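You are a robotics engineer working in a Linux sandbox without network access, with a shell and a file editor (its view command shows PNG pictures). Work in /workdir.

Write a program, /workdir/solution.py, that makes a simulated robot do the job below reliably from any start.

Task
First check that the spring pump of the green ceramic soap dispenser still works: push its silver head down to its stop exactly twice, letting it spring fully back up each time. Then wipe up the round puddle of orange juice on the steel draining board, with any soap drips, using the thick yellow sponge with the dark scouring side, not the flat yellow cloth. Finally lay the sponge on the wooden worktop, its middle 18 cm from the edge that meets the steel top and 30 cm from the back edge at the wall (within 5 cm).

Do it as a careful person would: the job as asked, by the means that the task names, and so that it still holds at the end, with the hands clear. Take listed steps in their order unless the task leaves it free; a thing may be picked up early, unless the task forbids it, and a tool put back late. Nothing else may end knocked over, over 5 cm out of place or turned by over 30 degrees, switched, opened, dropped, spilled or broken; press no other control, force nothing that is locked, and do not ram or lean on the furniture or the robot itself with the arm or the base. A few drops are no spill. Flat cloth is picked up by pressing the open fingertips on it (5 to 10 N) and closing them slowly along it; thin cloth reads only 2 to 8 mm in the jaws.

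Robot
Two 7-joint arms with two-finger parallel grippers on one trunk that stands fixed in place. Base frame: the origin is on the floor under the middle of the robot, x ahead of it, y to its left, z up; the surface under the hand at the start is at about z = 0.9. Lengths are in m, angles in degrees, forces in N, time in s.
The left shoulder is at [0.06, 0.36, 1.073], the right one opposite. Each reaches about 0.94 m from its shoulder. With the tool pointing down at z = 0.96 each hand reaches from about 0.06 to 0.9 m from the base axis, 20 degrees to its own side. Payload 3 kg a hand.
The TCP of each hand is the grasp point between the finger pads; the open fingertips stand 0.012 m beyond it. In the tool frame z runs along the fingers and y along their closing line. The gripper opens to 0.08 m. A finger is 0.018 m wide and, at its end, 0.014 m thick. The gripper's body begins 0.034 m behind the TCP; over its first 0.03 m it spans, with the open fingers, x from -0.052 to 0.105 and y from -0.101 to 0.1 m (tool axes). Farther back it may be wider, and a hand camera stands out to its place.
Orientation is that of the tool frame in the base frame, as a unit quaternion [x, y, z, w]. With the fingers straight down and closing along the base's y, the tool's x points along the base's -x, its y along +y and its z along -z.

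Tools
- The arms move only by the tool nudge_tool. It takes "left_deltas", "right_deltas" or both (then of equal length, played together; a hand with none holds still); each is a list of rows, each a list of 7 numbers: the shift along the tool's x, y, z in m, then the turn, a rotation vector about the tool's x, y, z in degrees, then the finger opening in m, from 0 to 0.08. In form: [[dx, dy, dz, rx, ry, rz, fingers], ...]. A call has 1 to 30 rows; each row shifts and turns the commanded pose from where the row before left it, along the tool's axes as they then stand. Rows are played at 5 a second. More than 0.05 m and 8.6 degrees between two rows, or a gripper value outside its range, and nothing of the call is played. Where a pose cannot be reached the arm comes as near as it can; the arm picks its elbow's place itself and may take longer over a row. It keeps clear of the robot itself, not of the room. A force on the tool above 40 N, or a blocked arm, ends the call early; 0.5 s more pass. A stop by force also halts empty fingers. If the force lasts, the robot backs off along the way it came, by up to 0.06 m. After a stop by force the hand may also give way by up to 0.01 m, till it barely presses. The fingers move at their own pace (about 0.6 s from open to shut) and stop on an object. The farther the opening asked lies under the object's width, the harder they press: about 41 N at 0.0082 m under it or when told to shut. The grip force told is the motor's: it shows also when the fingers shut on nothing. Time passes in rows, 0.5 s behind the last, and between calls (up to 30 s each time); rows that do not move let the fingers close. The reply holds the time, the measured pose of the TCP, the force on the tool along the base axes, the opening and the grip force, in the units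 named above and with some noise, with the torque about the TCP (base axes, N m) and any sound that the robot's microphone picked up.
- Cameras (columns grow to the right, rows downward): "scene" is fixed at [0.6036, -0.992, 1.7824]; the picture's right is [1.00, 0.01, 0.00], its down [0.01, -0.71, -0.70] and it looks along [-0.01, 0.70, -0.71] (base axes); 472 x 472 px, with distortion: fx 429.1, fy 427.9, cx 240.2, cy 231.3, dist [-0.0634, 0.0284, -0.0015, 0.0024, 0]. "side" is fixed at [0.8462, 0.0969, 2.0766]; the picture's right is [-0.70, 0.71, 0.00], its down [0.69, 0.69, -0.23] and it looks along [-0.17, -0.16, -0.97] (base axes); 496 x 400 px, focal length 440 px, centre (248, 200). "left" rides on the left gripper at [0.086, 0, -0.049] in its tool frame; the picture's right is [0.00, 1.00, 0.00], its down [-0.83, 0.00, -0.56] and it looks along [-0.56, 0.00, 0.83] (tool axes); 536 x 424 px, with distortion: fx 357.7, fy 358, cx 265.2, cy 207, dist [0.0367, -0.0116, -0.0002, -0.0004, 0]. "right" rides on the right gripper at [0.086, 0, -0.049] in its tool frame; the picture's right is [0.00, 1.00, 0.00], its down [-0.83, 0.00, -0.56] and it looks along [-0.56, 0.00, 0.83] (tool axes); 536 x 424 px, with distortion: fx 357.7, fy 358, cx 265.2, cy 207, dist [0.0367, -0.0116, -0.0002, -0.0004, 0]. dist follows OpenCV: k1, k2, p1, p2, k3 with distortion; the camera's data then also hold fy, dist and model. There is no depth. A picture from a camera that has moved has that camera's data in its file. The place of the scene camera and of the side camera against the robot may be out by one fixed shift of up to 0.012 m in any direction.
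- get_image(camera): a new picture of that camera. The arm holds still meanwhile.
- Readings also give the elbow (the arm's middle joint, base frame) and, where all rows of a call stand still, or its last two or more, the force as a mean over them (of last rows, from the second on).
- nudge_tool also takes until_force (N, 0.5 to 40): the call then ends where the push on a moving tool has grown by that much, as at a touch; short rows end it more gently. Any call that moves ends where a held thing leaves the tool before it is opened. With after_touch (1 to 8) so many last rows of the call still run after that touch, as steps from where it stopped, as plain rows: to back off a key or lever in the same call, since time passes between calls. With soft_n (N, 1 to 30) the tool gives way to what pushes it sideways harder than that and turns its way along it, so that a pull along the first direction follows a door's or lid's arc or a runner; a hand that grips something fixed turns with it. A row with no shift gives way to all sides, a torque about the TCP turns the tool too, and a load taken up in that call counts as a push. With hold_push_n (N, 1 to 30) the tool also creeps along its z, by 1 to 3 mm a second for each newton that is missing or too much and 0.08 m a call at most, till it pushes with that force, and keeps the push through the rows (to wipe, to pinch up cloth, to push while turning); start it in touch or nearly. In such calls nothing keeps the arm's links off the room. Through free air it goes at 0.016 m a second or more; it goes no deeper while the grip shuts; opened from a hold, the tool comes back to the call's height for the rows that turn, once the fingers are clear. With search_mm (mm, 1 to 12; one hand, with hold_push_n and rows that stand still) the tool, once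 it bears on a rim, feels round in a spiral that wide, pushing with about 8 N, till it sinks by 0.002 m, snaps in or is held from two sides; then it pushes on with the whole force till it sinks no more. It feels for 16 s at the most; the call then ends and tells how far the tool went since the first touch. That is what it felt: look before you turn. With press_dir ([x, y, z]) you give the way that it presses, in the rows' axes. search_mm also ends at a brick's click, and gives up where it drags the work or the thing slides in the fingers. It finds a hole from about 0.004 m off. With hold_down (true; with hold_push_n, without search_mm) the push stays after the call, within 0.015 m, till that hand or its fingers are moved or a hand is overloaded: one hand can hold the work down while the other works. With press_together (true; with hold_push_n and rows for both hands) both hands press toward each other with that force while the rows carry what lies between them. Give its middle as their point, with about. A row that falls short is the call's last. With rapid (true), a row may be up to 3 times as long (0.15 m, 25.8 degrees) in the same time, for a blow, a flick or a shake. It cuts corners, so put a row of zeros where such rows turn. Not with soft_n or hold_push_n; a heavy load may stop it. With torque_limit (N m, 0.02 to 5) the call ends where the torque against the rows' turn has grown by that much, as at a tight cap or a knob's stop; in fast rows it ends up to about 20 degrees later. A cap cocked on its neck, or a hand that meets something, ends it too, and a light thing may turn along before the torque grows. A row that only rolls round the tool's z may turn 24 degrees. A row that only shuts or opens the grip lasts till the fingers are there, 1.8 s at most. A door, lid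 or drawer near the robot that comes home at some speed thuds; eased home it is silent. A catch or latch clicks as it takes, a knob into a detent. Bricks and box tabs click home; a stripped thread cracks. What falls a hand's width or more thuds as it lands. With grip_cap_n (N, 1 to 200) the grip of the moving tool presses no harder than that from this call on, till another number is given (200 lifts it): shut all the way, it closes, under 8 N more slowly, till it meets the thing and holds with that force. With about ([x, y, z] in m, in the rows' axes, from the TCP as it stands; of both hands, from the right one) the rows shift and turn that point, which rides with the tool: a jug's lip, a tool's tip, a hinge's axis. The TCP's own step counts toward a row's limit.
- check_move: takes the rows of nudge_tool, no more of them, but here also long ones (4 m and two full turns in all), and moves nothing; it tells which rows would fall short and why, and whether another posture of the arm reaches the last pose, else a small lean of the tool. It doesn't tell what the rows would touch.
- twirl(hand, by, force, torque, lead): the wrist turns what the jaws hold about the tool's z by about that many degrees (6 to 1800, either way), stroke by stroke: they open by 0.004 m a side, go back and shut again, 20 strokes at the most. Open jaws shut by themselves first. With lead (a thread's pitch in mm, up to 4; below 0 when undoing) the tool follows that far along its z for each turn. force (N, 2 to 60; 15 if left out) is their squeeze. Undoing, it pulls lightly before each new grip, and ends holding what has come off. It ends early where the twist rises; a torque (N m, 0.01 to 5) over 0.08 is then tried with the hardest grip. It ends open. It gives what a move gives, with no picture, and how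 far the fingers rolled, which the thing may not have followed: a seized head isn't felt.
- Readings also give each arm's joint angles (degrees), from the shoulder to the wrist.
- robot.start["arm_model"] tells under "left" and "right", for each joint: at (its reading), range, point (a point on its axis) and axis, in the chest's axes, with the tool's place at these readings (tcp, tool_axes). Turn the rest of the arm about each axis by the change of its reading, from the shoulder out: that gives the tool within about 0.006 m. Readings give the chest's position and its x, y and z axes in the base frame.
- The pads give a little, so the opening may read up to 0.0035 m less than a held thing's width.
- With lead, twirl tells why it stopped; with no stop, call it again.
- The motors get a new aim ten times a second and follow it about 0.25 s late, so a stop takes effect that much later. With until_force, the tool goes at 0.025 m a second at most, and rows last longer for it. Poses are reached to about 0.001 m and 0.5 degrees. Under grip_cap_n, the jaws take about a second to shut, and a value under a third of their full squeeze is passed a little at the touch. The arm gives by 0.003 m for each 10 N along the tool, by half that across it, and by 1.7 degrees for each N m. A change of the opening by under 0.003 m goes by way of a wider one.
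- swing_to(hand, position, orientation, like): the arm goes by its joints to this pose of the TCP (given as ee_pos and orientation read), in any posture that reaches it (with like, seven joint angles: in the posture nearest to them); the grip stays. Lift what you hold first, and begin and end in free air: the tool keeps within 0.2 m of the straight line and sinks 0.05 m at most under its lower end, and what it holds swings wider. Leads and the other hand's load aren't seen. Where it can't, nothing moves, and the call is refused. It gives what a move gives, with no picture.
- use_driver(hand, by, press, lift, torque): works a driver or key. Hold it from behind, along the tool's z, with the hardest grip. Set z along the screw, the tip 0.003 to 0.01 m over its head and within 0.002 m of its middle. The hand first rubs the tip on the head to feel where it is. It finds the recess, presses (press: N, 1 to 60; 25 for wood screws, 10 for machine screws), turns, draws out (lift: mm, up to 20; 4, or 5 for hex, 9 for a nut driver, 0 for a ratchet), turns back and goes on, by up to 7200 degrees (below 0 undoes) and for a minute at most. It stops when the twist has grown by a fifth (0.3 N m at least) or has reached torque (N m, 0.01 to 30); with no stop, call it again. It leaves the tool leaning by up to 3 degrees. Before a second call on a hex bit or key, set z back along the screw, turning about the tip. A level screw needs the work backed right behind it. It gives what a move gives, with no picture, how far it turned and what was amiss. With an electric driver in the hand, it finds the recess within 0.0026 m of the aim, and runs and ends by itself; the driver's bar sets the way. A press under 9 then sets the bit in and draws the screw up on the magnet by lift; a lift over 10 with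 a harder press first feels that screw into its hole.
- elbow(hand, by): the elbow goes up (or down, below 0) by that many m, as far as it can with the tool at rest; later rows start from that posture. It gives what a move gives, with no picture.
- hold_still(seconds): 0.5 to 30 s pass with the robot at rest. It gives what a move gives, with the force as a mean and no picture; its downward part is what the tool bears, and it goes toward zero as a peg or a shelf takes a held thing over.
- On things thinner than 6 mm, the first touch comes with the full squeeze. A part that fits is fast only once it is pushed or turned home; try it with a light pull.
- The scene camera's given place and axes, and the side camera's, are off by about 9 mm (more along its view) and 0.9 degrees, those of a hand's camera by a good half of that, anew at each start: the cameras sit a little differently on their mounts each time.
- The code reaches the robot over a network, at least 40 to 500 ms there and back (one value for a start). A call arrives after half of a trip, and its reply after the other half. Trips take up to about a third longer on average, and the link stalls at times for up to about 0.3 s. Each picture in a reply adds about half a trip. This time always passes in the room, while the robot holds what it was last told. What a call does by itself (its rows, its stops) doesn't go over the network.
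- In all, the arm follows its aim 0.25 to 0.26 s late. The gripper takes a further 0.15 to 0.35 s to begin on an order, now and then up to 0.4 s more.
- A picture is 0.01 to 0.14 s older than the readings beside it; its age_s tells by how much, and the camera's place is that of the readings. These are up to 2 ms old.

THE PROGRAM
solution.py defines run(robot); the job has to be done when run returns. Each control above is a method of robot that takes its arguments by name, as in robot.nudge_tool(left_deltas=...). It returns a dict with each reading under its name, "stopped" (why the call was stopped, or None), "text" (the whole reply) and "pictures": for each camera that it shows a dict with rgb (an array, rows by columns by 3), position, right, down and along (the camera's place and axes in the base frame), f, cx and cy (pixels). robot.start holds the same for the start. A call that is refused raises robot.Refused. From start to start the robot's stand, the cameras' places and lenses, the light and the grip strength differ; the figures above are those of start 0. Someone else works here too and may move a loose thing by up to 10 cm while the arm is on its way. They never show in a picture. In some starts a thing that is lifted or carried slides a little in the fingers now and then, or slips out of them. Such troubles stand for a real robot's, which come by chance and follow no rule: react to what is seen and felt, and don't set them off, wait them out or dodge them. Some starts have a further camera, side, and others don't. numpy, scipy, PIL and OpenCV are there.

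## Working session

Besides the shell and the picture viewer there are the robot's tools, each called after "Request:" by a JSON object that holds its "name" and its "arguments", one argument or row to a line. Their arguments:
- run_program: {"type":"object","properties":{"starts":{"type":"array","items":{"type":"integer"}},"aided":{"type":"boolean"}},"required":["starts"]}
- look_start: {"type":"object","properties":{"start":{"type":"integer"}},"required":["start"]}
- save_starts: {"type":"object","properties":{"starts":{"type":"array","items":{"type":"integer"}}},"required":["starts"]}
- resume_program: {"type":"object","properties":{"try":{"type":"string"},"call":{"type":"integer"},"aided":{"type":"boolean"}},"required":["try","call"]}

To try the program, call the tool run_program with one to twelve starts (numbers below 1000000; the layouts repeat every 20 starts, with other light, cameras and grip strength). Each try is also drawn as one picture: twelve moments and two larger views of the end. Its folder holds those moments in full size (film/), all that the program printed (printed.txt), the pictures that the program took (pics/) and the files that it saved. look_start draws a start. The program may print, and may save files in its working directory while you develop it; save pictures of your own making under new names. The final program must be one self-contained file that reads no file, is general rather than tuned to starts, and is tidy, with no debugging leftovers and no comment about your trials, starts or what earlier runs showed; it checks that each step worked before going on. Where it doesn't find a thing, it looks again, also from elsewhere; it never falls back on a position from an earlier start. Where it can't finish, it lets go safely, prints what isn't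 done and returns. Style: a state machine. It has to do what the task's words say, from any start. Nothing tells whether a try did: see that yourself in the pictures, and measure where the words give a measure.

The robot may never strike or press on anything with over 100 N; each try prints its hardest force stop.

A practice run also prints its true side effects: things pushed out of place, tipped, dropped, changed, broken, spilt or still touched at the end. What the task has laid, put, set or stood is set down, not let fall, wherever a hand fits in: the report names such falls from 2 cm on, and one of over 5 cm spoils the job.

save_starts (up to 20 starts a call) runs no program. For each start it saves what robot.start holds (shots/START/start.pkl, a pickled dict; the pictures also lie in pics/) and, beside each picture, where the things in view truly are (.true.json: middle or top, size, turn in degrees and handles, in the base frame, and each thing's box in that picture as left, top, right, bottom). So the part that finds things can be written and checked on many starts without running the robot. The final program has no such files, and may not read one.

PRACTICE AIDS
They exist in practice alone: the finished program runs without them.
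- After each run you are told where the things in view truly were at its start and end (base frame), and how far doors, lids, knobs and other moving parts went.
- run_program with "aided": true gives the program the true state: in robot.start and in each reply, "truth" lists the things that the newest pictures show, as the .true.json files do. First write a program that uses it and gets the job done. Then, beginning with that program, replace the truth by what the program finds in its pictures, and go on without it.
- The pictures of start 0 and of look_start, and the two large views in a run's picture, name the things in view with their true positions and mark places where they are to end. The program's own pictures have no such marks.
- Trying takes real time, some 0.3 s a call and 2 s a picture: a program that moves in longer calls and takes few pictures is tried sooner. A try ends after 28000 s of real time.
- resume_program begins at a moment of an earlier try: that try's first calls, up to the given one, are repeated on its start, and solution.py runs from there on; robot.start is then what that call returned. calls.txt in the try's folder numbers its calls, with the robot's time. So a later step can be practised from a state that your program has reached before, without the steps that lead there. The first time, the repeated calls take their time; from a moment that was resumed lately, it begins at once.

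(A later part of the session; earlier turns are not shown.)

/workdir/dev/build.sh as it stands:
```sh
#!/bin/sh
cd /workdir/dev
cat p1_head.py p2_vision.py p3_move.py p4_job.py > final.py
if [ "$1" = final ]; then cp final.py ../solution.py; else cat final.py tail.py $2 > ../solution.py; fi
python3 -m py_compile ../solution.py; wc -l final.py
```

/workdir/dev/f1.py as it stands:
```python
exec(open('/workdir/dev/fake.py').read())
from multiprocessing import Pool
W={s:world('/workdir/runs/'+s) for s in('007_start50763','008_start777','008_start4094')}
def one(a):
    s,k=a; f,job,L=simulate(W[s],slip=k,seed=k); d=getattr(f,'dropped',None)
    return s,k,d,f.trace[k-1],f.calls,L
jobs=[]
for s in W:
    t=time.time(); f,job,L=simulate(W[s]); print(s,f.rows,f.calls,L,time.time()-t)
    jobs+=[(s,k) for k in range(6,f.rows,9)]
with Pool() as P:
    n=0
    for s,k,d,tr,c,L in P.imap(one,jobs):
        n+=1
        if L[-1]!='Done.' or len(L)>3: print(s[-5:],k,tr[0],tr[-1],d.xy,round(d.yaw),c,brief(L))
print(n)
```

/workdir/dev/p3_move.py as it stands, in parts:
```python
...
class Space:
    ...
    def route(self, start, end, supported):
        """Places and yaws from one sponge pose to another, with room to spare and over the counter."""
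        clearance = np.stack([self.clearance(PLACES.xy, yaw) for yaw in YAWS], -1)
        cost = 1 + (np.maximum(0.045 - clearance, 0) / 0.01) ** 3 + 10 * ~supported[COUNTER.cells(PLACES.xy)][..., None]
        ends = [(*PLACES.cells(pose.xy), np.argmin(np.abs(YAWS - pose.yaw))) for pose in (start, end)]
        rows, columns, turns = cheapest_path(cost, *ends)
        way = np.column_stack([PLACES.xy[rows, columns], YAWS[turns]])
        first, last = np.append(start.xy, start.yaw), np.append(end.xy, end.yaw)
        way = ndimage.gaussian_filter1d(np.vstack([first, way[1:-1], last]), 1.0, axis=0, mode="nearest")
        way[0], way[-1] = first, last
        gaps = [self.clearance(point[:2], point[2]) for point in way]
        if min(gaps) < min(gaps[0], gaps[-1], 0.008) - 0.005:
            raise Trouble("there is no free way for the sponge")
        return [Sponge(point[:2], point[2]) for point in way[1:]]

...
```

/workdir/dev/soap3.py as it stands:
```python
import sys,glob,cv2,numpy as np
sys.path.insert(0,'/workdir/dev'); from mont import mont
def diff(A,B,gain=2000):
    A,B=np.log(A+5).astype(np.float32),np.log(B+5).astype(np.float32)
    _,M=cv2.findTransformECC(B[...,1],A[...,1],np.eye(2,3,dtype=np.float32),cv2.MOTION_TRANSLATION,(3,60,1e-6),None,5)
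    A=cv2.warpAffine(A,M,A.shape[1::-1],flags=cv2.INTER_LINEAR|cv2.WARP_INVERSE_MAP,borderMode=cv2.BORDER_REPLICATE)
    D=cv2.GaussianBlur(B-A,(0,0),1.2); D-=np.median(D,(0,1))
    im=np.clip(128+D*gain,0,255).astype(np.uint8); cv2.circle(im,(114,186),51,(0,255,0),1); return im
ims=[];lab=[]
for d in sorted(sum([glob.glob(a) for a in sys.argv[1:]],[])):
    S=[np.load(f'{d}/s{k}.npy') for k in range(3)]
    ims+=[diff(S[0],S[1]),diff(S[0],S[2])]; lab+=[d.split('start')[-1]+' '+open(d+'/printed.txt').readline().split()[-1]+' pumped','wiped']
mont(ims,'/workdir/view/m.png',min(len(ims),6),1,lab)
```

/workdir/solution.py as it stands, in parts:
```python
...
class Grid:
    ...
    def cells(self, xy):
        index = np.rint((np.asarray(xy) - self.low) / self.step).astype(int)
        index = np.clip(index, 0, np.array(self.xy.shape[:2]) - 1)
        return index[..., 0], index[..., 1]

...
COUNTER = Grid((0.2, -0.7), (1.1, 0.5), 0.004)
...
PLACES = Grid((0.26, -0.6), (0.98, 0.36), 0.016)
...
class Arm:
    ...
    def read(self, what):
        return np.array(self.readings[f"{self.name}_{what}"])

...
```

Request:
{"name": "run_program", "arguments": {
  "starts": [116,117,126,118,129,119],
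  "aided": true
}}

```text
start 116: the program ran to its end; ended at 244 s after 117 calls; force stops 0; side effects: none; picture: runs/015_start116/film.png
truly, at the start (base frame, m): soap pump middle [0.53, -0.03, 1.053], slid to -0.0 (shut 0.0, open 0.016); scouring sponge middle [0.807, 0.153, 0.924]; narrow wooden worktop top [0.57, -0.48, 0.9], turned -90.0 degrees; tap spout middle [0.698, 0.498, 1.173], turned to 35.1 degrees (shut 35.0, open -45.0); soap dispenser middle [0.545, -0.03, 0.96], turned -90.0 degrees; sponge cloth middle [0.747, 0.129, 0.899]; tumbler middle [0.47, -0.41, 0.946], turned -90.0 degrees; bottle cap middle [0.814, 0.463, 1.07], turned -43.0 degrees
truly, at the end (base frame, m): soap pump middle [0.53, -0.03, 1.053], slid to -0.0 (shut 0.0, open 0.016); scouring sponge middle [0.594, -0.317, 0.921]; narrow wooden worktop top [0.57, -0.48, 0.9], turned -90.0 degrees; soap dispenser middle [0.545, -0.03, 0.96], turned -90.0 degrees; sponge cloth middle [0.747, 0.129, 0.899]; tap spout middle [0.698, 0.498, 1.173], turned to 35.1 degrees (shut 35.0, open -45.0); tumbler middle [0.47, -0.41, 0.946], turned -90.0 degrees
truly, parts that move: soap pump slides from 0 (shut) to 16 (open) mm: -0 at the start, -0 to 16 on the way, -0 at the end; tap spout turns from 35 (shut) to -45 (open) degrees: 35.1 at the start, 35.1 to 35.1 on the way, 35.1 at the end; tap lever turns from 0 (shut) to 32 (open) degrees: 0 at the start, 0 to 0 on the way, 0 at the end; glass cleaner spray trigger turns from 0 (shut) to 20 (open) degrees: -0 at the start, -0 to -0 on the way, -0 at the end
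scenario A
The sponge lies 0.164 m from the steel and 0.301 m from the wall.
Done.

start 117: the program ran to its end; ended at 247 s after 115 calls; force stops 0; side effects: none; picture: runs/015_start117/film.png
truly, at the start (base frame, m): soap pump middle [0.53, 0.02, 1.053], slid to -0.0 (shut 0.0, open 0.016); scouring sponge middle [0.807, 0.203, 0.924]; narrow wooden worktop top [0.57, -0.43, 0.9], turned -90.0 degrees; tap spout middle [0.698, 0.548, 1.173], turned to 35.1 degrees (shut 35.0, open -45.0); soap dispenser middle [0.545, 0.02, 0.96], turned -90.0 degrees; tumbler middle [0.47, -0.36, 0.946], turned -90.0 degrees
truly, at the end (base frame, m): soap pump middle [0.531, 0.02, 1.053], slid to -0.0 (shut 0.0, open 0.016); scouring sponge middle [0.591, -0.264, 0.921]; narrow wooden worktop top [0.57, -0.43, 0.9], turned -90.0 degrees; soap dispenser middle [0.546, 0.02, 0.96], turned -90.0 degrees; sponge cloth middle [0.748, 0.18, 0.899]; tumbler middle [0.47, -0.36, 0.946], turned -90.0 degrees; tap spout middle [0.698, 0.548, 1.173], turned to 35.1 degrees (shut 35.0, open -45.0)
truly, parts that move: soap pump slides from 0 (shut) to 16 (open) mm: -0 at the start, -0 to 16 on the way, -0 at the end; tap spout turns from 35 (shut) to -45 (open) degrees: 35.1 at the start, 35.1 to 35.1 on the way, 35.1 at the end; tap mixer knob turns from 0 (shut) to 60 (open) degrees: 0 at the start, 0 to 0 on the way, 0 at the end; glass cleaner spray trigger turns from 0 (shut) to 20 (open) degrees: -0 at the start, -0 to -0 on the way, -0 at the end
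scenario A
The sponge lies 0.164 m from the steel and 0.301 m from the wall.
Done.

start 126: the program ran to its end; ended at 269 s after 114 calls; force stops 0; side effects: none; picture: runs/015_start126/film.png
truly, at the start (base frame, m): soap pump middle [0.58, 0.02, 1.053], slid to -0.0 (shut 0.0, open 0.016); scouring sponge middle [0.857, 0.203, 0.924]; narrow wooden worktop top [0.62, -0.43, 0.9], turned -90.0 degrees; soap dispenser middle [0.595, 0.02, 0.96], turned -90.0 degrees; tumbler middle [0.52, -0.36, 0.946], turned -90.0 degrees
truly, at the end (base frame, m): soap pump middle [0.58, 0.019, 1.053], slid to -0.0 (shut 0.0, open 0.016); scouring sponge middle [0.665, -0.264, 0.921]; narrow wooden worktop top [0.62, -0.43, 0.9], turned -90.0 degrees; soap dispenser middle [0.595, 0.019, 0.96], turned -90.0 degrees; sponge cloth middle [0.797, 0.179, 0.899]; tumbler middle [0.52, -0.36, 0.946], turned -90.0 degrees
truly, parts that move: soap pump slides from 0 (shut) to 16 (open) mm: -0 at the start, -0 to 16 on the way, -0 at the end; tap spout turns from 35 (shut) to -45 (open) degrees: 35.1 at the start, 35.1 to 35.1 on the way, 35.1 at the end; glass cleaner spray trigger turns from 0 (shut) to 20 (open) degrees: -0 at the start, -0 to -0 on the way, -0 at the end
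scenario A
The sponge lies 0.170 m from the steel and 0.304 m from the wall.
Done.

start 118: the program ran to its end; ended at 337 s after 153 calls; force stops 0; side effects: none; picture: runs/015_start118/film.png
truly, at the start (base frame, m): soap pump middle [0.53, -0.03, 1.053], slid to -0.0 (shut 0.0, open 0.016); scouring sponge middle [0.807, 0.153, 0.924]; narrow wooden worktop top [0.57, -0.48, 0.9], turned -90.0 degrees; tumbler middle [0.47, -0.41, 0.946], turned -90.0 degrees; soap dispenser middle [0.545, -0.03, 0.96], turned -90.0 degrees; tap spout middle [0.698, 0.498, 1.173], turned to 35.1 degrees (shut 35.0, open -45.0)
truly, at the end (base frame, m): soap pump middle [0.53, -0.03, 1.053], slid to -0.0 (shut 0.0, open 0.016); scouring sponge middle [0.607, -0.312, 0.921]; narrow wooden worktop top [0.57, -0.48, 0.9], turned -90.0 degrees; soap dispenser middle [0.545, -0.03, 0.96], turned -90.0 degrees; sponge cloth middle [0.748, 0.13, 0.899]; tap spout middle [0.698, 0.498, 1.173], turned to 35.1 degrees (shut 35.0, open -45.0); tumbler middle [0.47, -0.41, 0.946], turned -90.0 degrees
truly, parts that move: soap pump slides from 0 (shut) to 16 (open) mm: -0 at the start, -0 to 16 on the way, -0 at the end; tap spout turns from 35 (shut) to -45 (open) degrees: 35.1 at the start, 35.1 to 35.1 on the way, 35.1 at the end; tap lever turns from 0 (shut) to 32 (open) degrees: 0 at the start, 0 to 0 on the way, 0 at the end; glass cleaner spray trigger turns from 0 (shut) to 20 (open) degrees: -0 at the start, -0 to -0 on the way, -0 at the end
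scenario slide:0.012:0.004:1
The sponge has shifted in the fingers and is taken anew.
The sponge lies 0.161 m from the steel and 0.301 m from the wall.
Done.

start 129: the program ran to its end; ended at 359 s after 156 calls; force stops 0; side effects: none; picture: runs/015_start129/film.png
truly, at the start (base frame, m): soap pump middle [0.58, 0.02, 1.053], slid to -0.0 (shut 0.0, open 0.016); scouring sponge middle [0.857, 0.203, 0.924]; narrow wooden worktop top [0.62, -0.43, 0.9], turned -90.0 degrees; soap dispenser middle [0.595, 0.02, 0.96], turned -90.0 degrees; tap spout middle [0.748, 0.548, 1.173], turned to 35.1 degrees (shut 35.0, open -45.0); sponge cloth middle [0.797, 0.179, 0.899]; tumbler middle [0.52, -0.36, 0.946], turned -90.0 degrees
truly, at the end (base frame, m): soap pump middle [0.581, 0.02, 1.053], slid to -0.0 (shut 0.0, open 0.016); scouring sponge middle [0.649, -0.267, 0.921]; narrow wooden worktop top [0.62, -0.43, 0.9], turned -90.0 degrees; soap dispenser middle [0.596, 0.02, 0.96], turned -89.0 degrees; sponge cloth middle [0.798, 0.18, 0.899]; power button middle [0.331, -0.114, 0.79], slid to -0.0 (shut 0.0, open 0.002); tumbler middle [0.52, -0.36, 0.946], turned -90.0 degrees
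truly, parts that move: soap pump slides from 0 (shut) to 16 (open) mm: -0 at the start, -0 to 16 on the way, -0 at the end; tap spout turns from 35 (shut) to -45 (open) degrees: 35.1 at the start, 35.1 to 35.1 on the way, 35.1 at the end; power button slides from 0 (shut) to 2 (open) mm: -0 at the start, -0 to -0 on the way, -0 at the end; tap lever turns from 0 (shut) to 32 (open) degrees: 0 at the start, 0 to 0 on the way, 0 at the end; tap mixer knob turns from 0 (shut) to 60 (open) degrees: 0 at the start, 0 to 0 on the way, 0 at the end; glass cleaner spray trigger turns from 0 (shut) to 20 (open) degrees: -0 at the start, -0 to -0 on the way, -0 at the end
scenario tilt:15:1
The sponge has shifted in the fingers and is taken anew.
The sponge lies 0.170 m from the steel and 0.300 m from the wall.
Done.

start 119: the program ran to its end; ended at 341 s after 149 calls; force stops 0; side effects: none; picture: runs/015_start119/film.png
truly, at the start (base frame, m): soap pump middle [0.53, 0.02, 1.053], slid to -0.0 (shut 0.0, open 0.016); scouring sponge middle [0.807, 0.203, 0.924]; narrow wooden worktop top [0.57, -0.43, 0.9], turned -90.0 degrees; tumbler middle [0.47, -0.36, 0.946], turned -90.0 degrees; tap spout middle [0.698, 0.548, 1.173], turned to 35.1 degrees (shut 35.0, open -45.0); soap dispenser middle [0.545, 0.02, 0.96], turned -90.0 degrees
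truly, at the end (base frame, m): soap pump middle [0.53, 0.019, 1.053], slid to -0.0 (shut 0.0, open 0.016); scouring sponge middle [0.59, -0.263, 0.921]; narrow wooden worktop top [0.57, -0.43, 0.9], turned -90.0 degrees; soap dispenser middle [0.545, 0.019, 0.96], turned -90.0 degrees; sponge cloth middle [0.747, 0.179, 0.899]; tap spout middle [0.698, 0.548, 1.173], turned to 35.1 degrees (shut 35.0, open -45.0); tumbler middle [0.47, -0.36, 0.946], turned -90.0 degrees
truly, parts that move: soap pump slides from 0 (shut) to 16 (open) mm: -0 at the start, -0 to 16 on the way, -0 at the end; tap spout turns from 35 (shut) to -45 (open) degrees: 35.1 at the start, 35.1 to 35.1 on the way, 35.1 at the end
scenario slide:-0.012:0.002:2
The sponge has shifted in the fingers and is taken anew.
The sponge lies 0.165 m from the steel and 0.300 m from the wall.
Done.
```

```bash
cd /workdir/dev; for d in /workdir/runs/015*; do echo $d; grep -E "^[A-Z#]|!!" $d/log.txt | tr '\n' ' '; echo; done; python3 soap3.py '/workdir/runs/015*'
```

```text
/workdir/runs/015_start116
SURVEY AIM FEEL PUSH FEEL PUSH FEEL APPROACH GRASP HAND_OVER SURVEY APPROACH GRASP WIPE WIPE WIPE INSPECT LAY VERIFY RECOVER 
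/workdir/runs/015_start117
SURVEY AIM FEEL PUSH FEEL PUSH FEEL APPROACH GRASP HAND_OVER SURVEY APPROACH GRASP WIPE WIPE WIPE INSPECT LAY VERIFY RECOVER 
/workdir/runs/015_start118
SURVEY AIM FEEL PUSH FEEL PUSH FEEL APPROACH GRASP HAND_OVER SURVEY APPROACH GRASP WIPE ## sliding ## done WIPE HAND_OVER SURVEY APPROACH GRASP WIPE WIPE INSPECT LAY VERIFY RECOVER 
/workdir/runs/015_start119
SURVEY AIM FEEL PUSH FEEL PUSH FEEL APPROACH GRASP HAND_OVER SURVEY APPROACH GRASP ## sliding ## done WIPE HAND_OVER SURVEY APPROACH GRASP WIPE WIPE WIPE INSPECT LAY VERIFY RECOVER 
/workdir/runs/015_start126
SURVEY AIM FEEL PUSH FEEL PUSH FEEL APPROACH GRASP HAND_OVER SURVEY APPROACH GRASP WIPE WIPE WIPE INSPECT LAY VERIFY RECOVER 
/workdir/runs/015_start129
SURVEY AIM FEEL PUSH FEEL PUSH FEEL APPROACH GRASP HAND_OVER SURVEY APPROACH GRASP WIPE ## sliding ## done WIPE HAND_OVER SURVEY APPROACH GRASP WIPE WIPE INSPECT LAY VERIFY RECOVER 
```

View /workdir/view/m.png

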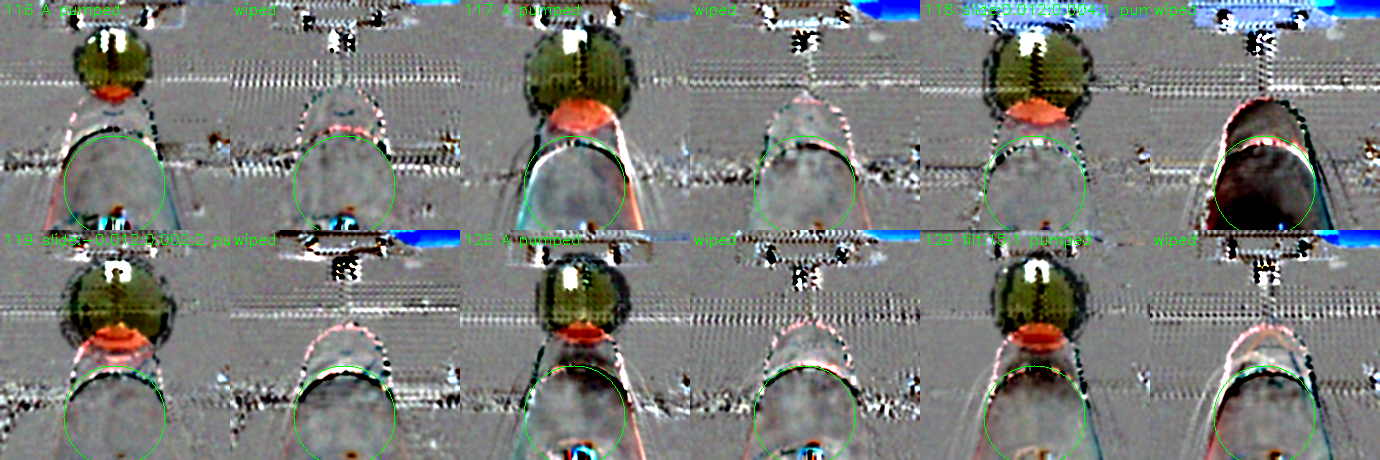

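```bash
cd /workdir/dev; sh build.sh final; (nohup python3 f1.py > f1.txt 2>&1 &) ; python3 - <<'EOF'
import ast,re,collections
src=open('/workdir/solution.py').read(); t=ast.parse(src)
words=collections.Counter(re.findall(r'[A-Za-z_]\w*',src))
names=set()
for n in ast.walk(t):
    if isinstance(n,(ast.FunctionDef,ast.ClassDef)): names.add(n.name)
    if isinstance(n,ast.Name) and isinstance(n.ctx,ast.Store): names.add(n.id)
    if isinstance(n,ast.Attribute) and isinstance(n.ctx,ast.Store): names.add(n.attr)
    if isinstance(n,ast.alias): names.add(n.asname or n.name)
print('once:',[n for n in names if words[n]==1])
print('long:',[(i+1,len(l)) for i,l in enumerate(src.split('\n')) if len(l)>118])
print('triple blank:',[i for i in range(len(src.split('\n'))-3) if src.split('\n')[i:i+3]==['']*3])
for f in ast.walk(t):
    if isinstance(f,ast.FunctionDef):
        st={n.id for n in ast.walk(f) if isinstance(n,ast.Name) and isinstance(n.ctx,ast.Store)}|{a.arg for a in f.args.args}
        ld={n.id for n in ast.walk(f) if isinstance(n,ast.Name) and isinstance(n.ctx,ast.Load)}
        u=st-ld-{'_','self','cls'}
        if u: print('unused',f.name,u)
print([l.strip() for l in src.split('\n') if '#' in l])
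EOF
sed -n '/^class Job/,$p' ../solution.py | sed -n '130,270p'
```

```text
1082 final.py
once: ['verify', 'survey', 'hand_over', 'approach', 'grasp', 'inspect']
long: [(685, 120)]
triple blank: [443]
['# The task', '# The things; heights count from SURFACE', '# The robot', "# The way of working; LOOKOUTS and PARK are the left hand's and are mirrored for the right", '# ---------------------------------------------------------------- geometry', '# ---------------------------------------------------------------- seeing', '# Outline of one dark fingertip in an exactly mounted hand camera, jaws open:', '# image x, image y (at focal length 1), depth, and the outward normal.', 'spout: float            # heading of the spout', 'yaw: float              # heading of its long side', "# The outline is the scourer's lower edge on the sides that face the camera, else its upper edge.", 'corner: np.ndarray      # where the seam with the steel meets the wall', 'to_wall: np.ndarray     # unit vectors', 'wood: np.ndarray        # cells of COUNTER: the top, and what stands on it', '# ---------------------------------------------------------------- moving', '# The grip force says that the sponge is still there, so go on from the nearest pose.', '# ---------------------------------------------------------------- planning', "offset: np.ndarray      # from the middle of the sponge's underside", "# Leaning away from the sponge's front end lets that end pass under the spout.", '# ---------------------------------------------------------------- the job', 'self.arm = self.grip = self.yaw = None      # the arm at work and its hold on the sponge', '# Finding things', '# The pump', '# Taking the sponge', '# This slanting look is the better one across the sponge, the one from above along it.', '# Wiping',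 '# Laying the sponge down']
            self.wet.append(self.dispenser.drips())
        self.arm.move([self.head_pose(0.02)], 0.005)
        return State.FEEL

    # Taking the sponge

    def choose_grip(self):
        """The right hand's wiping grip if there is room for it, else any grip that fetches the sponge."""
        options = []
        for arm, yaw in product(self.arms, (wrap(self.sponge.yaw), wrap(self.sponge.yaw + 180))):
            off_wall = level_axes(yaw) @ -self.top.to_wall
            grips = [(Grip.leaning(off_wall, 0, 0.031, 0), 0.002), (Grip.leaning(off_wall, 20, 0.035, 0.007), 0.0)]
            if arm is self.right:
                grips.append((WIPING_GRIP, 0.02))
            for grip, bonus in grips:
                clearance = Space(self.room, arm, grip).clearance(self.sponge.xy, yaw)
                score = min(clearance, 0.025) + bonus * (clearance > 0.004) - 2e-5 * arm.twist(self.sponge.xy, yaw)
                options.append((score, arm, yaw, grip))
        score, *choice = max(options, key=lambda option: option[0])
        if score < -0.025:
            raise Trouble("there is no room to grip the sponge")
        return choice

    def way_in(self):
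        """Poses above all things, close over the sponge and round it."""
        pose = self.grip.pose(self.sponge.xy, self.yaw)
        return backed_off(pose), backed_off(pose, pose[0][2] + 0.055), pose

    def approach(self):
        """Choose hand and grip, and measure the sponge from above."""
        self.room = Room(self.top, self.dispenser)
        arm, self.yaw, self.grip = self.choose_grip()
        self.use(arm)
        arm.travel(self.way_in()[0])
        expected, self.sponge = self.sponge, find_sponge(arm.look(), self.top, self.sponge)
        if self.sponge is None:
            raise Trouble("the sponge is not where it was seen")
        self.yaw += wrap(self.sponge.yaw - self.yaw, 180)
        if self.sponge.lies_like(expected, 0.025) and self.space().clearance(self.sponge.xy, self.yaw) > -0.004:
            return State.GRASP
        if self.sponge.lies_like(expected, 0.003):
            raise Trouble("there is no room to grip the sponge")
        return State.APPROACH

    def grasp(self):
        """Look once more from close by, feel the way in, squeeze and lift a little."""
        arm = self.arm
        above, close, _ = self.way_in()
        arm.go(above, close, step=0.025)
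        seen = find_sponge(arm.look(), self.top, self.sponge)
        if seen is None or not seen.lies_like(self.sponge, 0.018):
            raise Trouble("the sponge is not where it was seen")
        # This slanting look is the better one across the sponge, the one from above along it.
        self.yaw += wrap(seen.yaw - self.yaw, 180)
        across = heading(self.yaw + 90)
        self.sponge = Sponge(self.sponge.xy + (seen.xy - self.sponge.xy) @ across * across, self.yaw)
        arm.go(*self.way_in()[1:], step=0.005, until_force=6)
        arm.take()
        known = self.top.wood | self.puddle | COUNTER.spanned_by(self.sponge.corners())
        self.supported = convex(known if self.supported is None else known | self.supported)
        if self.wiped:
            return State.LAY if arm is self.right else State.HAND_OVER
        return State.WIPE if self.grip is WIPING_GRIP and not self.must_regrip() else State.HAND_OVER

    def must_regrip(self):
        if self.regrips == MAX_REGRIPS or self.arm.holds_well():
            return False
        print("The sponge has shifted in the fingers and is taken anew.")
        self.regrips += 1
        return True

    def space(self, lift=0.0):
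        return Space(self.room, self.arm, self.grip, lift)

    def route(self, end):
        return self.space(CARRY_LIFT).route(self.grip.sponge(self.arm), end, self.supported)

    def carry(self, route):
        """Carry the sponge just over the counter, so that it cannot fall far."""
        self.arm.go(*(self.grip.pose(place.xy, place.yaw, CARRY_LIFT) for place in route), step=0.025)

    def hand_over(self):
        """Set the sponge on a dry, flat spot where the right hand can take it for wiping."""
        seam = self.top.from_seam(COUNTER.xy)
        uneven = ~self.supported | (-RIM_WIDTH < seam) & (seam < 0) | (self.top.from_wall(COUNTER.xy) < FROM_WALL)
        ground = np.minimum(COUNTER.distance_to(np.any([self.puddle, *self.wet], 0)) - SPONGE_LENGTH / 2,
                            COUNTER.distance_to(uneven) - SPONGE_WIDTH / 4)[COUNTER.cells(PLACES.xy)]
        giver, taker = self.space(), Space(self.room, self.right, WIPING_GRIP)
        spare = np.stack([
            np.min([ground, giver.clearance(PLACES.xy, yaw),
                    np.maximum(taker.clearance(PLACES.xy, yaw), taker.clearance(PLACES.xy, wrap(yaw + 180)))], 0)
            for yaw in YAWS], -1)
        if spare.max() < 0.01:
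            raise Trouble("there is no free spot for the sponge")
        detour = norm(PLACES.xy - COUNTER.xy[self.puddle].mean(0), axis=-1)[..., None]
        score = np.minimum(spare, 0.03) - 0.06 * detour - 3e-5 * np.abs(YAWS)
        row, column, yaw = np.unravel_index(np.argmax(score), score.shape)
        self.sponge = Sponge(PLACES.xy[row, column], YAWS[yaw])
        self.carry(self.route(self.sponge))
        self.arm.let_go()
        return State.SURVEY

    # Wiping

    def plan_sweeps(self, patch):
        """Lists of sponge poses that cover a patch; the first holds the place to touch down."""
        space, now = self.space(-0.005), self.grip.sponge(self.arm).yaw
        sweeps = space.arcs(self.dispenser) if self.dispenser.drips_on(patch) else []
        if not sweeps:
            plans = {yaw: space.lanes(patch, yaw) for yaw in range(-165, 166, 5)}
            sweeps, beyond = plans[max(plans, key=lambda yaw: plans[yaw][1] - 1e-4 * abs(yaw - now))]
            if beyond < -0.012:
                raise Trouble("a wet patch is out of the sponge's reach")
        return sweeps

    def wipe(self):
        """Wipe the next wet patch to and fro under a steady, light push; again if the sponge has slid."""
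        if not self.wet:
            return State.INSPECT
        arm, sweeps = self.arm, self.plan_sweeps(self.wet[0])
        self.carry(self.route(sweeps[0][0]))
        if not arm.touch_down(LOWEST, 0.002):
            raise Trouble("the sponge does not reach the steel")
        for sweep in sweeps[1:]:
            lift = arm.position[2] - SURFACE - self.grip.offset[2]
            way = [self.grip.pose(place.xy, place.yaw, lift) for place in sweep]
            done = arm.follow([arm.pose] * 3 + way + way[-1:] * 2, 0.01, hold_push_n=WIPE_FORCE,
                              press_dir=arm.rotation.inv().apply(-UP).tolist())
            if not done or arm.read("mean force")[2] < WIPE_FORCE / 3:
                raise Trouble("the sponge did not stay on the steel")
        end = sweeps[-1][-1]
        arm.move([self.grip.pose(end.xy, end.yaw, CARRY_LIFT)], 0.008)
        if self.must_regrip():
            return State.HAND_OVER
        self.wet.pop(0)
        return State.WIPE

    def inspect(self):
        """Take the sponge aside and let the free hand look for juice that is left."""
        route, middle = self.route(self.resting_place()), COUNTER.xy[self.puddle].mean(0)
        near = [place for place in route if norm(place.xy - middle) < 0.27]
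```

```bash
cd /workdir/dev; python3 - <<'EOF'
def sub(f,a,b):
    s=open(f).read(); assert s.count(a)==1,(f,a,s.count(a)); open(f,'w').write(s.replace(a,b))
sub('p3_move.py','''        cost = 1 + (np.maximum(0.045 - clearance, 0) / 0.01) ** 3 + 10 * ~supported[COUNTER.cells(PLACES.xy)][..., None]
''','''        over_void = ~supported[COUNTER.cells(PLACES.xy)]
        cost = 1 + (np.maximum(0.045 - clearance, 0) / 0.01) ** 3 + 10 * over_void[..., None]
''')
s=open('p2_vision.py').read(); open('p2_vision.py','w').write(s.rstrip('\n')+'\n')
EOF
sleep 20; sh build.sh final; python3 - <<'EOF'
L=open('/workdir/solution.py').read().split('\n'); print([i for i in range(len(L)-3) if L[i:i+3]==['']*3],max(map(len,L)))
for i,l in enumerate(L):
    if l.startswith('# ------'): print(repr(L[i-3][:20]),repr(L[i-2]),repr(L[i-1]),l[-12:])
EOF
```

```text
1082 final.py
[] 116
'MAX_VISITS, MAX_KNOC' '' '' --- geometry
'YAWS = np.arange(-16' '' '' ----- seeing
'    return opened(np' '' '' ----- moving
'    return position ' '' '' --- planning
'    return np.unrave' '' '' ---- the job
```

Request:
{"name": "run_program", "arguments": {
  "starts": [200001,200002,200003,200004,200005,200006,200007,200008,200009,200010]
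}}

```text
start 200001: the program ran to its end; ended at 243 s after 94 calls; force stops 0; side effects: none; picture: runs/016_start200001/film.png
truly, at the start (base frame, m): soap pump middle [0.53, -0.03, 1.053], slid to -0.0 (shut 0.0, open 0.016); scouring sponge middle [0.807, 0.153, 0.924]; narrow wooden worktop top [0.57, -0.48, 0.9], turned -90.0 degrees; soap dispenser middle [0.545, -0.03, 0.96], turned -90.0 degrees; tumbler middle [0.47, -0.41, 0.946], turned -90.0 degrees; tap spout middle [0.698, 0.498, 1.173], turned to 35.1 degrees (shut 35.0, open -45.0)
truly, at the end (base frame, m): soap pump middle [0.53, -0.03, 1.053], slid to -0.0 (shut 0.0, open 0.016); scouring sponge middle [0.598, -0.315, 0.921]; narrow wooden worktop top [0.57, -0.48, 0.9], turned -90.0 degrees; tap spout middle [0.698, 0.498, 1.173], turned to 35.1 degrees (shut 35.0, open -45.0); mug middle [0.43, -0.57, 0.947], turned 150.0 degrees; tumbler middle [0.47, -0.41, 0.946], turned -90.0 degrees
truly, parts that move: soap pump slides from 0 (shut) to 16 (open) mm: -0 at the start, -0 to 16 on the way, -0 at the end; tap spout turns from 35 (shut) to -45 (open) degrees: 35.1 at the start, 35.1 to 35.1 on the way, 35.1 at the end; tap lever turns from 0 (shut) to 32 (open) degrees: 0 at the start, 0 to 0 on the way, 0 at the end; glass cleaner spray trigger turns from 0 (shut) to 20 (open) degrees: -0 at the start, -0 to -0 on the way, -0 at the end
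The sponge lies 0.161 m from the steel and 0.300 m from the wall.
Done.

start 200002: the program ran to its end; ended at 231 s after 95 calls; force stops 0; side effects: none; picture: runs/016_start200002/film.png
truly, at the start (base frame, m): soap pump middle [0.53, 0.02, 1.053], slid to -0.0 (shut 0.0, open 0.016); scouring sponge middle [0.807, 0.203, 0.924]; narrow wooden worktop top [0.57, -0.43, 0.9], turned -90.0 degrees; tap spout middle [0.698, 0.548, 1.173], turned to 35.1 degrees (shut 35.0, open -45.0); bottle cap middle [0.814, 0.513, 1.07], turned -43.0 degrees; sponge cloth middle [0.747, 0.179, 0.899]; soap dispenser middle [0.545, 0.02, 0.96], turned -90.0 degrees; bottle cap middle [0.846, 0.574, 1.064], turned -52.0 degrees; dish soap bottle middle [0.814, 0.513, 0.987], turned -43.0 degrees; tumbler middle [0.47, -0.36, 0.946], turned -90.0 degrees
truly, at the end (base frame, m): soap pump middle [0.53, 0.019, 1.053], slid to -0.0 (shut 0.0, open 0.016); scouring sponge middle [0.598, -0.259, 0.921]; narrow wooden worktop top [0.57, -0.43, 0.9], turned -90.0 degrees; tap spout middle [0.698, 0.548, 1.173], turned to 35.1 degrees (shut 35.0, open -45.0); mug middle [0.43, -0.52, 0.947], turned 150.0 degrees
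truly, parts that move: soap pump slides from 0 (shut) to 16 (open) mm: -0 at the start, -0 to 16 on the way, -0 at the end; tap spout turns from 35 (shut) to -45 (open) degrees: 35.1 at the start, 35.1 to 35.1 on the way, 35.1 at the end; glass cleaner spray trigger turns from 0 (shut) to 20 (open) degrees: -0 at the start, -0 to -0 on the way, -0 at the end
The sponge lies 0.162 m from the steel and 0.300 m from the wall.
Done.

start 200003: the program ran to its end; ended at 255 s after 98 calls; force stops 0; side effects: none; picture: runs/016_start200003/film.png
truly, at the start (base frame, m): soap pump middle [0.58, 0.02, 1.053], slid to -0.0 (shut 0.0, open 0.016); scouring sponge middle [0.857, 0.203, 0.924]; narrow wooden worktop top [0.62, -0.43, 0.9], turned -90.0 degrees; soap dispenser middle [0.595, 0.02, 0.96], turned -90.0 degrees; tap spout middle [0.748, 0.548, 1.173], turned to 35.1 degrees (shut 35.0, open -45.0); tumbler middle [0.52, -0.36, 0.946], turned -90.0 degrees; sponge cloth middle [0.797, 0.179, 0.899]; glass cleaner spray trigger middle [0.868, -0.528, 1.125], turned to -0.0 degrees (shut 0.0, open 20.0)
truly, at the end (base frame, m): soap pump middle [0.58, 0.02, 1.053], slid to -0.0 (shut 0.0, open 0.016); scouring sponge middle [0.655, -0.267, 0.921]; narrow wooden worktop top [0.62, -0.43, 0.9], turned -90.0 degrees; mug middle [0.48, -0.52, 0.947], turned 150.0 degrees
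truly, parts that move: soap pump slides from 0 (shut) to 16 (open) mm: -0 at the start, -0 to 16 on the way, -0 at the end; tap spout turns from 35 (shut) to -45 (open) degrees: 35.1 at the start, 35.1 to 35.1 on the way, 35.1 at the end; glass cleaner spray trigger turns from 0 (shut) to 20 (open) degrees: -0 at the start, -0 to -0 on the way, -0 at the end
The sponge lies 0.168 m from the steel and 0.300 m from the wall.
Done.

start 200004: the program ran to its end; ended at 249 s after 97 calls; force stops 0; side effects: none; picture: runs/016_start200004/film.png
truly, at the start (base frame, m): soap pump middle [0.53, -0.03, 1.053], slid to -0.0 (shut 0.0, open 0.016); scouring sponge middle [0.807, 0.153, 0.924]; narrow wooden worktop top [0.57, -0.48, 0.9], turned -90.0 degrees; soap dispenser middle [0.545, -0.03, 0.96], turned -90.0 degrees; tumbler middle [0.47, -0.41, 0.946], turned -90.0 degrees
truly, at the end (base frame, m): soap pump middle [0.53, -0.03, 1.053], slid to -0.0 (shut 0.0, open 0.016); scouring sponge middle [0.605, -0.311, 0.921]; narrow wooden worktop top [0.57, -0.48, 0.9], turned -90.0 degrees; tap spout middle [0.698, 0.498, 1.173], turned to 35.1 degrees (shut 35.0, open -45.0); mug middle [0.43, -0.57, 0.947], turned 150.0 degrees; tumbler middle [0.47, -0.41, 0.946], turned -90.0 degrees
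truly, parts that move: soap pump slides from 0 (shut) to 16 (open) mm: -0 at the start, -0 to 16 on the way, -0 at the end; tap spout turns from 35 (shut) to -45 (open) degrees: 35.1 at the start, 35.1 to 35.1 on the way, 35.1 at the end; tap lever turns from 0 (shut) to 32 (open) degrees: 0 at the start, 0 to 0 on the way, 0 at the end; glass cleaner spray trigger turns from 0 (shut) to 20 (open) degrees: -0 at the start, -0 to -0 on the way, -0 at the end
The sponge lies 0.170 m from the steel and 0.297 m from the wall.
Done.

start 200005: the program ran to its end; ended at 228 s after 99 calls; force stops 0; side effects: none; picture: runs/016_start200005/film.png
truly, at the start (base frame, m): soap pump middle [0.53, 0.02, 1.053], slid to -0.0 (shut 0.0, open 0.016); scouring sponge middle [0.807, 0.203, 0.924]; narrow wooden worktop top [0.57, -0.43, 0.9], turned -90.0 degrees; glass cleaner spray trigger middle [0.818, -0.528, 1.125], turned to -0.0 degrees (shut 0.0, open 20.0); tumbler middle [0.47, -0.36, 0.946], turned -90.0 degrees; tap spout middle [0.698, 0.548, 1.173], turned to 35.1 degrees (shut 35.0, open -45.0); dish brush middle [0.61, -0.46, 0.92], turned -78.0 degrees; soap dispenser middle [0.545, 0.02, 0.96], turned -90.0 degrees; sink plug middle [0.825, -0.275, 0.915], turned -90.0 degrees; glass cleaner spray middle [0.8, -0.56, 1.035], turned -120.0 degrees; mug middle [0.43, -0.52, 0.947], turned 150.0 degrees; sponge cloth middle [0.747, 0.179, 0.899]; bottle cap middle [0.813, 0.514, 1.07], turned -43.0 degrees
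truly, at the end (base frame, m): soap pump middle [0.53, 0.02, 1.053], slid to -0.0 (shut 0.0, open 0.016); scouring sponge middle [0.602, -0.256, 0.921]; narrow wooden worktop top [0.57, -0.43, 0.9], turned -90.0 degrees; tap spout middle [0.698, 0.548, 1.173], turned to 35.1 degrees (shut 35.0, open -45.0); mug middle [0.43, -0.52, 0.947], turned 150.0 degrees
truly, parts that move: soap pump slides from 0 (shut) to 16 (open) mm: -0 at the start, -0 to 16 on the way, -0 at the end; glass cleaner spray trigger turns from 0 (shut) to 20 (open) degrees: -0 at the start, -0 to -0 on the way, -0 at the end; tap spout turns from 35 (shut) to -45 (open) degrees: 35.1 at the start, 35.1 to 35.1 on the way, 35.1 at the end
The sponge lies 0.166 m from the steel and 0.300 m from the wall.
Done.

start 200006: the program ran to its end; ended at 225 s after 96 calls; force stops 0; side effects: none; picture: runs/016_start200006/film.png
truly, at the start (base frame, m): soap pump middle [0.58, 0.02, 1.053], slid to -0.0 (shut 0.0, open 0.016); scouring sponge middle [0.857, 0.203, 0.924]; narrow wooden worktop top [0.62, -0.43, 0.9], turned -90.0 degrees; soap dispenser middle [0.595, 0.02, 0.96], turned -90.0 degrees; tap spout middle [0.748, 0.548, 1.173], turned to 35.1 degrees (shut 35.0, open -45.0); tumbler middle [0.52, -0.36, 0.946], turned -90.0 degrees
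truly, at the end (base frame, m): soap pump middle [0.58, 0.02, 1.053], slid to -0.0 (shut 0.0, open 0.016); scouring sponge middle [0.652, -0.268, 0.921]; narrow wooden worktop top [0.62, -0.43, 0.9], turned -90.0 degrees; mug middle [0.48, -0.52, 0.947], turned 150.0 degrees
truly, parts that move: soap pump slides from 0 (shut) to 16 (open) mm: -0 at the start, -0 to 16 on the way, -0 at the end; tap spout turns from 35 (shut) to -45 (open) degrees: 35.1 at the start, 35.1 to 35.1 on the way, 35.1 at the end
The sponge lies 0.167 m from the steel and 0.299 m from the wall.
Done.

start 200007: the program ran to its end; ended at 238 s after 99 calls; force stops 0; side effects: none; picture: runs/016_start200007/film.png
truly, at the start (base frame, m): soap pump middle [0.53, -0.03, 1.053], slid to -0.0 (shut 0.0, open 0.016); scouring sponge middle [0.807, 0.153, 0.924]; narrow wooden worktop top [0.57, -0.48, 0.9], turned -90.0 degrees; tap spout middle [0.698, 0.498, 1.173], turned to 35.1 degrees (shut 35.0, open -45.0); tumbler middle [0.47, -0.41, 0.946], turned -90.0 degrees; soap dispenser middle [0.545, -0.03, 0.96], turned -90.0 degrees; sponge cloth middle [0.747, 0.129, 0.899]; bottle cap middle [0.813, 0.464, 1.07], turned -43.0 degrees; glass cleaner spray trigger middle [0.818, -0.578, 1.125], turned to -0.0 degrees (shut 0.0, open 20.0); dish brush middle [0.61, -0.51, 0.92], turned -78.0 degrees; sink plug middle [0.825, -0.325, 0.915], turned -90.0 degrees
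truly, at the end (base frame, m): soap pump middle [0.53, -0.03, 1.053], slid to -0.0 (shut 0.0, open 0.016); scouring sponge middle [0.595, -0.311, 0.921]; narrow wooden worktop top [0.57, -0.48, 0.9], turned -90.0 degrees; tap spout middle [0.698, 0.498, 1.173], turned to 35.1 degrees (shut 35.0, open -45.0); mug middle [0.43, -0.57, 0.947], turned 150.0 degrees; tumbler middle [0.47, -0.41, 0.946], turned -90.0 degrees
truly, parts that move: soap pump slides from 0 (shut) to 16 (open) mm: -0 at the start, -0 to 16 on the way, -0 at the end; tap spout turns from 35 (shut) to -45 (open) degrees: 35.1 at the start, 35.1 to 35.1 on the way, 35.1 at the end; glass cleaner spray trigger turns from 0 (shut) to 20 (open) degrees: -0 at the start, -0 to -0 on the way, -0 at the end; tap lever turns from 0 (shut) to 32 (open) degrees: 0 at the start, 0 to 0 on the way, 0 at the end
The sponge lies 0.163 m from the steel and 0.299 m from the wall.
Done.

start 200008: the program ran to its end; ended at 228 s after 96 calls; force stops 0; side effects: none; picture: runs/016_start200008/film.png
truly, at the start (base frame, m): soap pump middle [0.53, 0.02, 1.053], slid to -0.0 (shut 0.0, open 0.016); scouring sponge middle [0.807, 0.203, 0.924]; narrow wooden worktop top [0.57, -0.43, 0.9], turned -90.0 degrees; tap spout middle [0.698, 0.548, 1.173], turned to 35.1 degrees (shut 35.0, open -45.0); soap dispenser middle [0.545, 0.02, 0.96], turned -90.0 degrees; bottle cap middle [0.813, 0.514, 1.07], turned -43.0 degrees; tumbler middle [0.47, -0.36, 0.946], turned -90.0 degrees
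truly, at the end (base frame, m): soap pump middle [0.53, 0.02, 1.053], slid to -0.0 (shut 0.0, open 0.016); scouring sponge middle [0.598, -0.266, 0.921]; narrow wooden worktop top [0.57, -0.43, 0.9], turned -90.0 degrees; tap spout middle [0.698, 0.548, 1.173], turned to 35.1 degrees (shut 35.0, open -45.0); mug middle [0.43, -0.52, 0.947], turned 150.0 degrees
truly, parts that move: soap pump slides from 0 (shut) to 16 (open) mm: -0 at the start, -0 to 16 on the way, -0 at the end; tap spout turns from 35 (shut) to -45 (open) degrees: 35.1 at the start, 35.1 to 35.1 on the way, 35.1 at the end
The sponge lies 0.164 m from the steel and 0.301 m from the wall.
Done.

start 200009: the program ran to its end; ended at 222 s after 96 calls; force stops 0; side effects: none; picture: runs/016_start200009/film.png
truly, at the start (base frame, m): soap pump middle [0.58, 0.02, 1.053], slid to -0.0 (shut 0.0, open 0.016); scouring sponge middle [0.857, 0.203, 0.924]; narrow wooden worktop top [0.62, -0.43, 0.9], turned -90.0 degrees; tap spout middle [0.748, 0.548, 1.173], turned to 35.1 degrees (shut 35.0, open -45.0); tumbler middle [0.52, -0.36, 0.946], turned -90.0 degrees; soap dispenser middle [0.595, 0.02, 0.96], turned -90.0 degrees; glass cleaner spray trigger middle [0.868, -0.528, 1.125], turned to -0.0 degrees (shut 0.0, open 20.0); dish brush middle [0.66, -0.46, 0.92], turned -78.0 degrees; bottle cap middle [0.864, 0.513, 1.07], turned -43.0 degrees; sponge cloth middle [0.797, 0.179, 0.899]; sink plug middle [0.875, -0.275, 0.915], turned -90.0 degrees; mug middle [0.48, -0.52, 0.947], turned 150.0 degrees
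truly, at the end (base frame, m): soap pump middle [0.58, 0.019, 1.053], slid to -0.0 (shut 0.0, open 0.016); scouring sponge middle [0.646, -0.262, 0.921]; narrow wooden worktop top [0.62, -0.43, 0.9], turned -90.0 degrees
truly, parts that move: soap pump slides from 0 (shut) to 16 (open) mm: -0 at the start, -0 to 16 on the way, -0 at the end; tap spout turns from 35 (shut) to -45 (open) degrees: 35.1 at the start, 35.1 to 35.1 on the way, 35.1 at the end; glass cleaner spray trigger turns from 0 (shut) to 20 (open) degrees: -0 at the start, -0 to -0 on the way, -0 at the end; tap mixer knob turns from 0 (shut) to 60 (open) degrees: 0 at the start, 0 to 0 on the way, 0 at the end
The sponge lies 0.165 m from the steel and 0.301 m from the wall.
Done.

start 200010: the program ran to its end; ended at 240 s after 95 calls; force stops 0; side effects: none; picture: runs/016_start200010/film.png
truly, at the start (base frame, m): soap pump middle [0.53, -0.03, 1.053], slid to -0.0 (shut 0.0, open 0.016); scouring sponge middle [0.807, 0.153, 0.924]; narrow wooden worktop top [0.57, -0.48, 0.9], turned -90.0 degrees; soap dispenser middle [0.545, -0.03, 0.96], turned -90.0 degrees; tumbler middle [0.47, -0.41, 0.946], turned -90.0 degrees; tap spout middle [0.698, 0.498, 1.173], turned to 35.1 degrees (shut 35.0, open -45.0)
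truly, at the end (base frame, m): soap pump middle [0.53, -0.03, 1.053], slid to -0.0 (shut 0.0, open 0.016); scouring sponge middle [0.595, -0.312, 0.921]; narrow wooden worktop top [0.57, -0.48, 0.9], turned -90.0 degrees; tap spout middle [0.698, 0.498, 1.173], turned to 35.1 degrees (shut 35.0, open -45.0); mug middle [0.43, -0.57, 0.947], turned 150.0 degrees; tumbler middle [0.47, -0.41, 0.946], turned -90.0 degrees
truly, parts that move: soap pump slides from 0 (shut) to 16 (open) mm: -0 at the start, -0 to 16 on the way, -0 at the end; tap spout turns from 35 (shut) to -45 (open) degrees: 35.1 at the start, 35.1 to 35.1 on the way, 35.1 at the end; tap lever turns from 0 (shut) to 32 (open) degrees: 0 at the start, 0 to 0 on the way, 0 at the end
The sponge lies 0.162 m from the steel and 0.299 m from the wall.
Done.
```

```bash
cd /workdir/runs/016_start200003; ls . film pics | head -80; head -40 calls.txt | cut -c1-220; cat /workdir/dev/f1.txt
```

```text
.:
calls.txt
film
film.png
pics
printed.txt
solution.py

film:
00_0s.png
01_21s.png
02_37s.png
03_48s.png
04_66s.png
05_89s.png
06_110s.png
07_135s.png
08_165s.png
09_186s.png
10_224s.png
11_255s.png

pics:
000_left.json
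000_left.png
000_right.json
000_right.png
000_scene.json
000_scene.png
000_side.json
000_side.png
003_left.json
003_left.png
004_right.json
004_right.png
008_left.json
008_left.png
013_left.json
013_left.png
027_left.json
027_left.png
046_left.json
046_left.png
048_left.json
048_left.png
066_left.json
066_left.png
067_right.json
067_right.png
071_right.json
071_right.png
075_right.json
075_right.png
081_right.json
081_right.png
094_right.json
094_right.png
116_right.json
116_right.png
119_left.json
119_left.png
127_right.json
127_right.png
1 1.8 s nudge_tool
2 3.9 s nudge_tool
3 4.2 s get_image
4 4.9 s get_image
5 8.0 s nudge_tool
6 10.8 s nudge_tool
7 11.3 s get_image
8 13.3 s nudge_tool
9 14.4 s nudge_tool
10 17.6 s nudge_tool
11 17.9 s get_image
12 20.9 s nudge_tool
13 23.6 s nudge_tool
14 26.3 s nudge_tool
15 29.0 s nudge_tool
16 31.7 s nudge_tool
17 34.5 s nudge_tool
18 37.0 s nudge_tool
19 38.2 s nudge_tool
20 41.9 s nudge_tool
21 42.3 s get_image
22 45.3 s nudge_tool
23 48.0 s nudge_tool
24 50.8 s nudge_tool
25 53.5 s nudge_tool
26 56.3 s nudge_tool
27 59.0 s nudge_tool
28 61.5 s nudge_tool
29 62.6 s nudge_tool
30 66.2 s nudge_tool
31 67.7 s nudge_tool
32 70.4 s nudge_tool
33 74.0 s nudge_tool
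34 74.3 s get_image
35 77.1 s nudge_tool
36 77.6 s get_image
37 81.6 s nudge_tool
38 82.7 s nudge_tool
39 86.2 s nudge_tool
40 88.4 s nudge_tool
007_start50763 427 74 ['The sponge lies 0.160 m from the steel and 0.300 m from the wall.', 'Done.'] 6.680724382400513
008_start777 444 74 ['The sponge lies 0.164 m from the steel and 0.300 m from the wall.', 'Done.'] 6.642645597457886
008_start4094 438 75 ['The sponge lies 0.164 m from the steel and 0.300 m from the wall.', 'Done.'] 5.400698661804199
144
```

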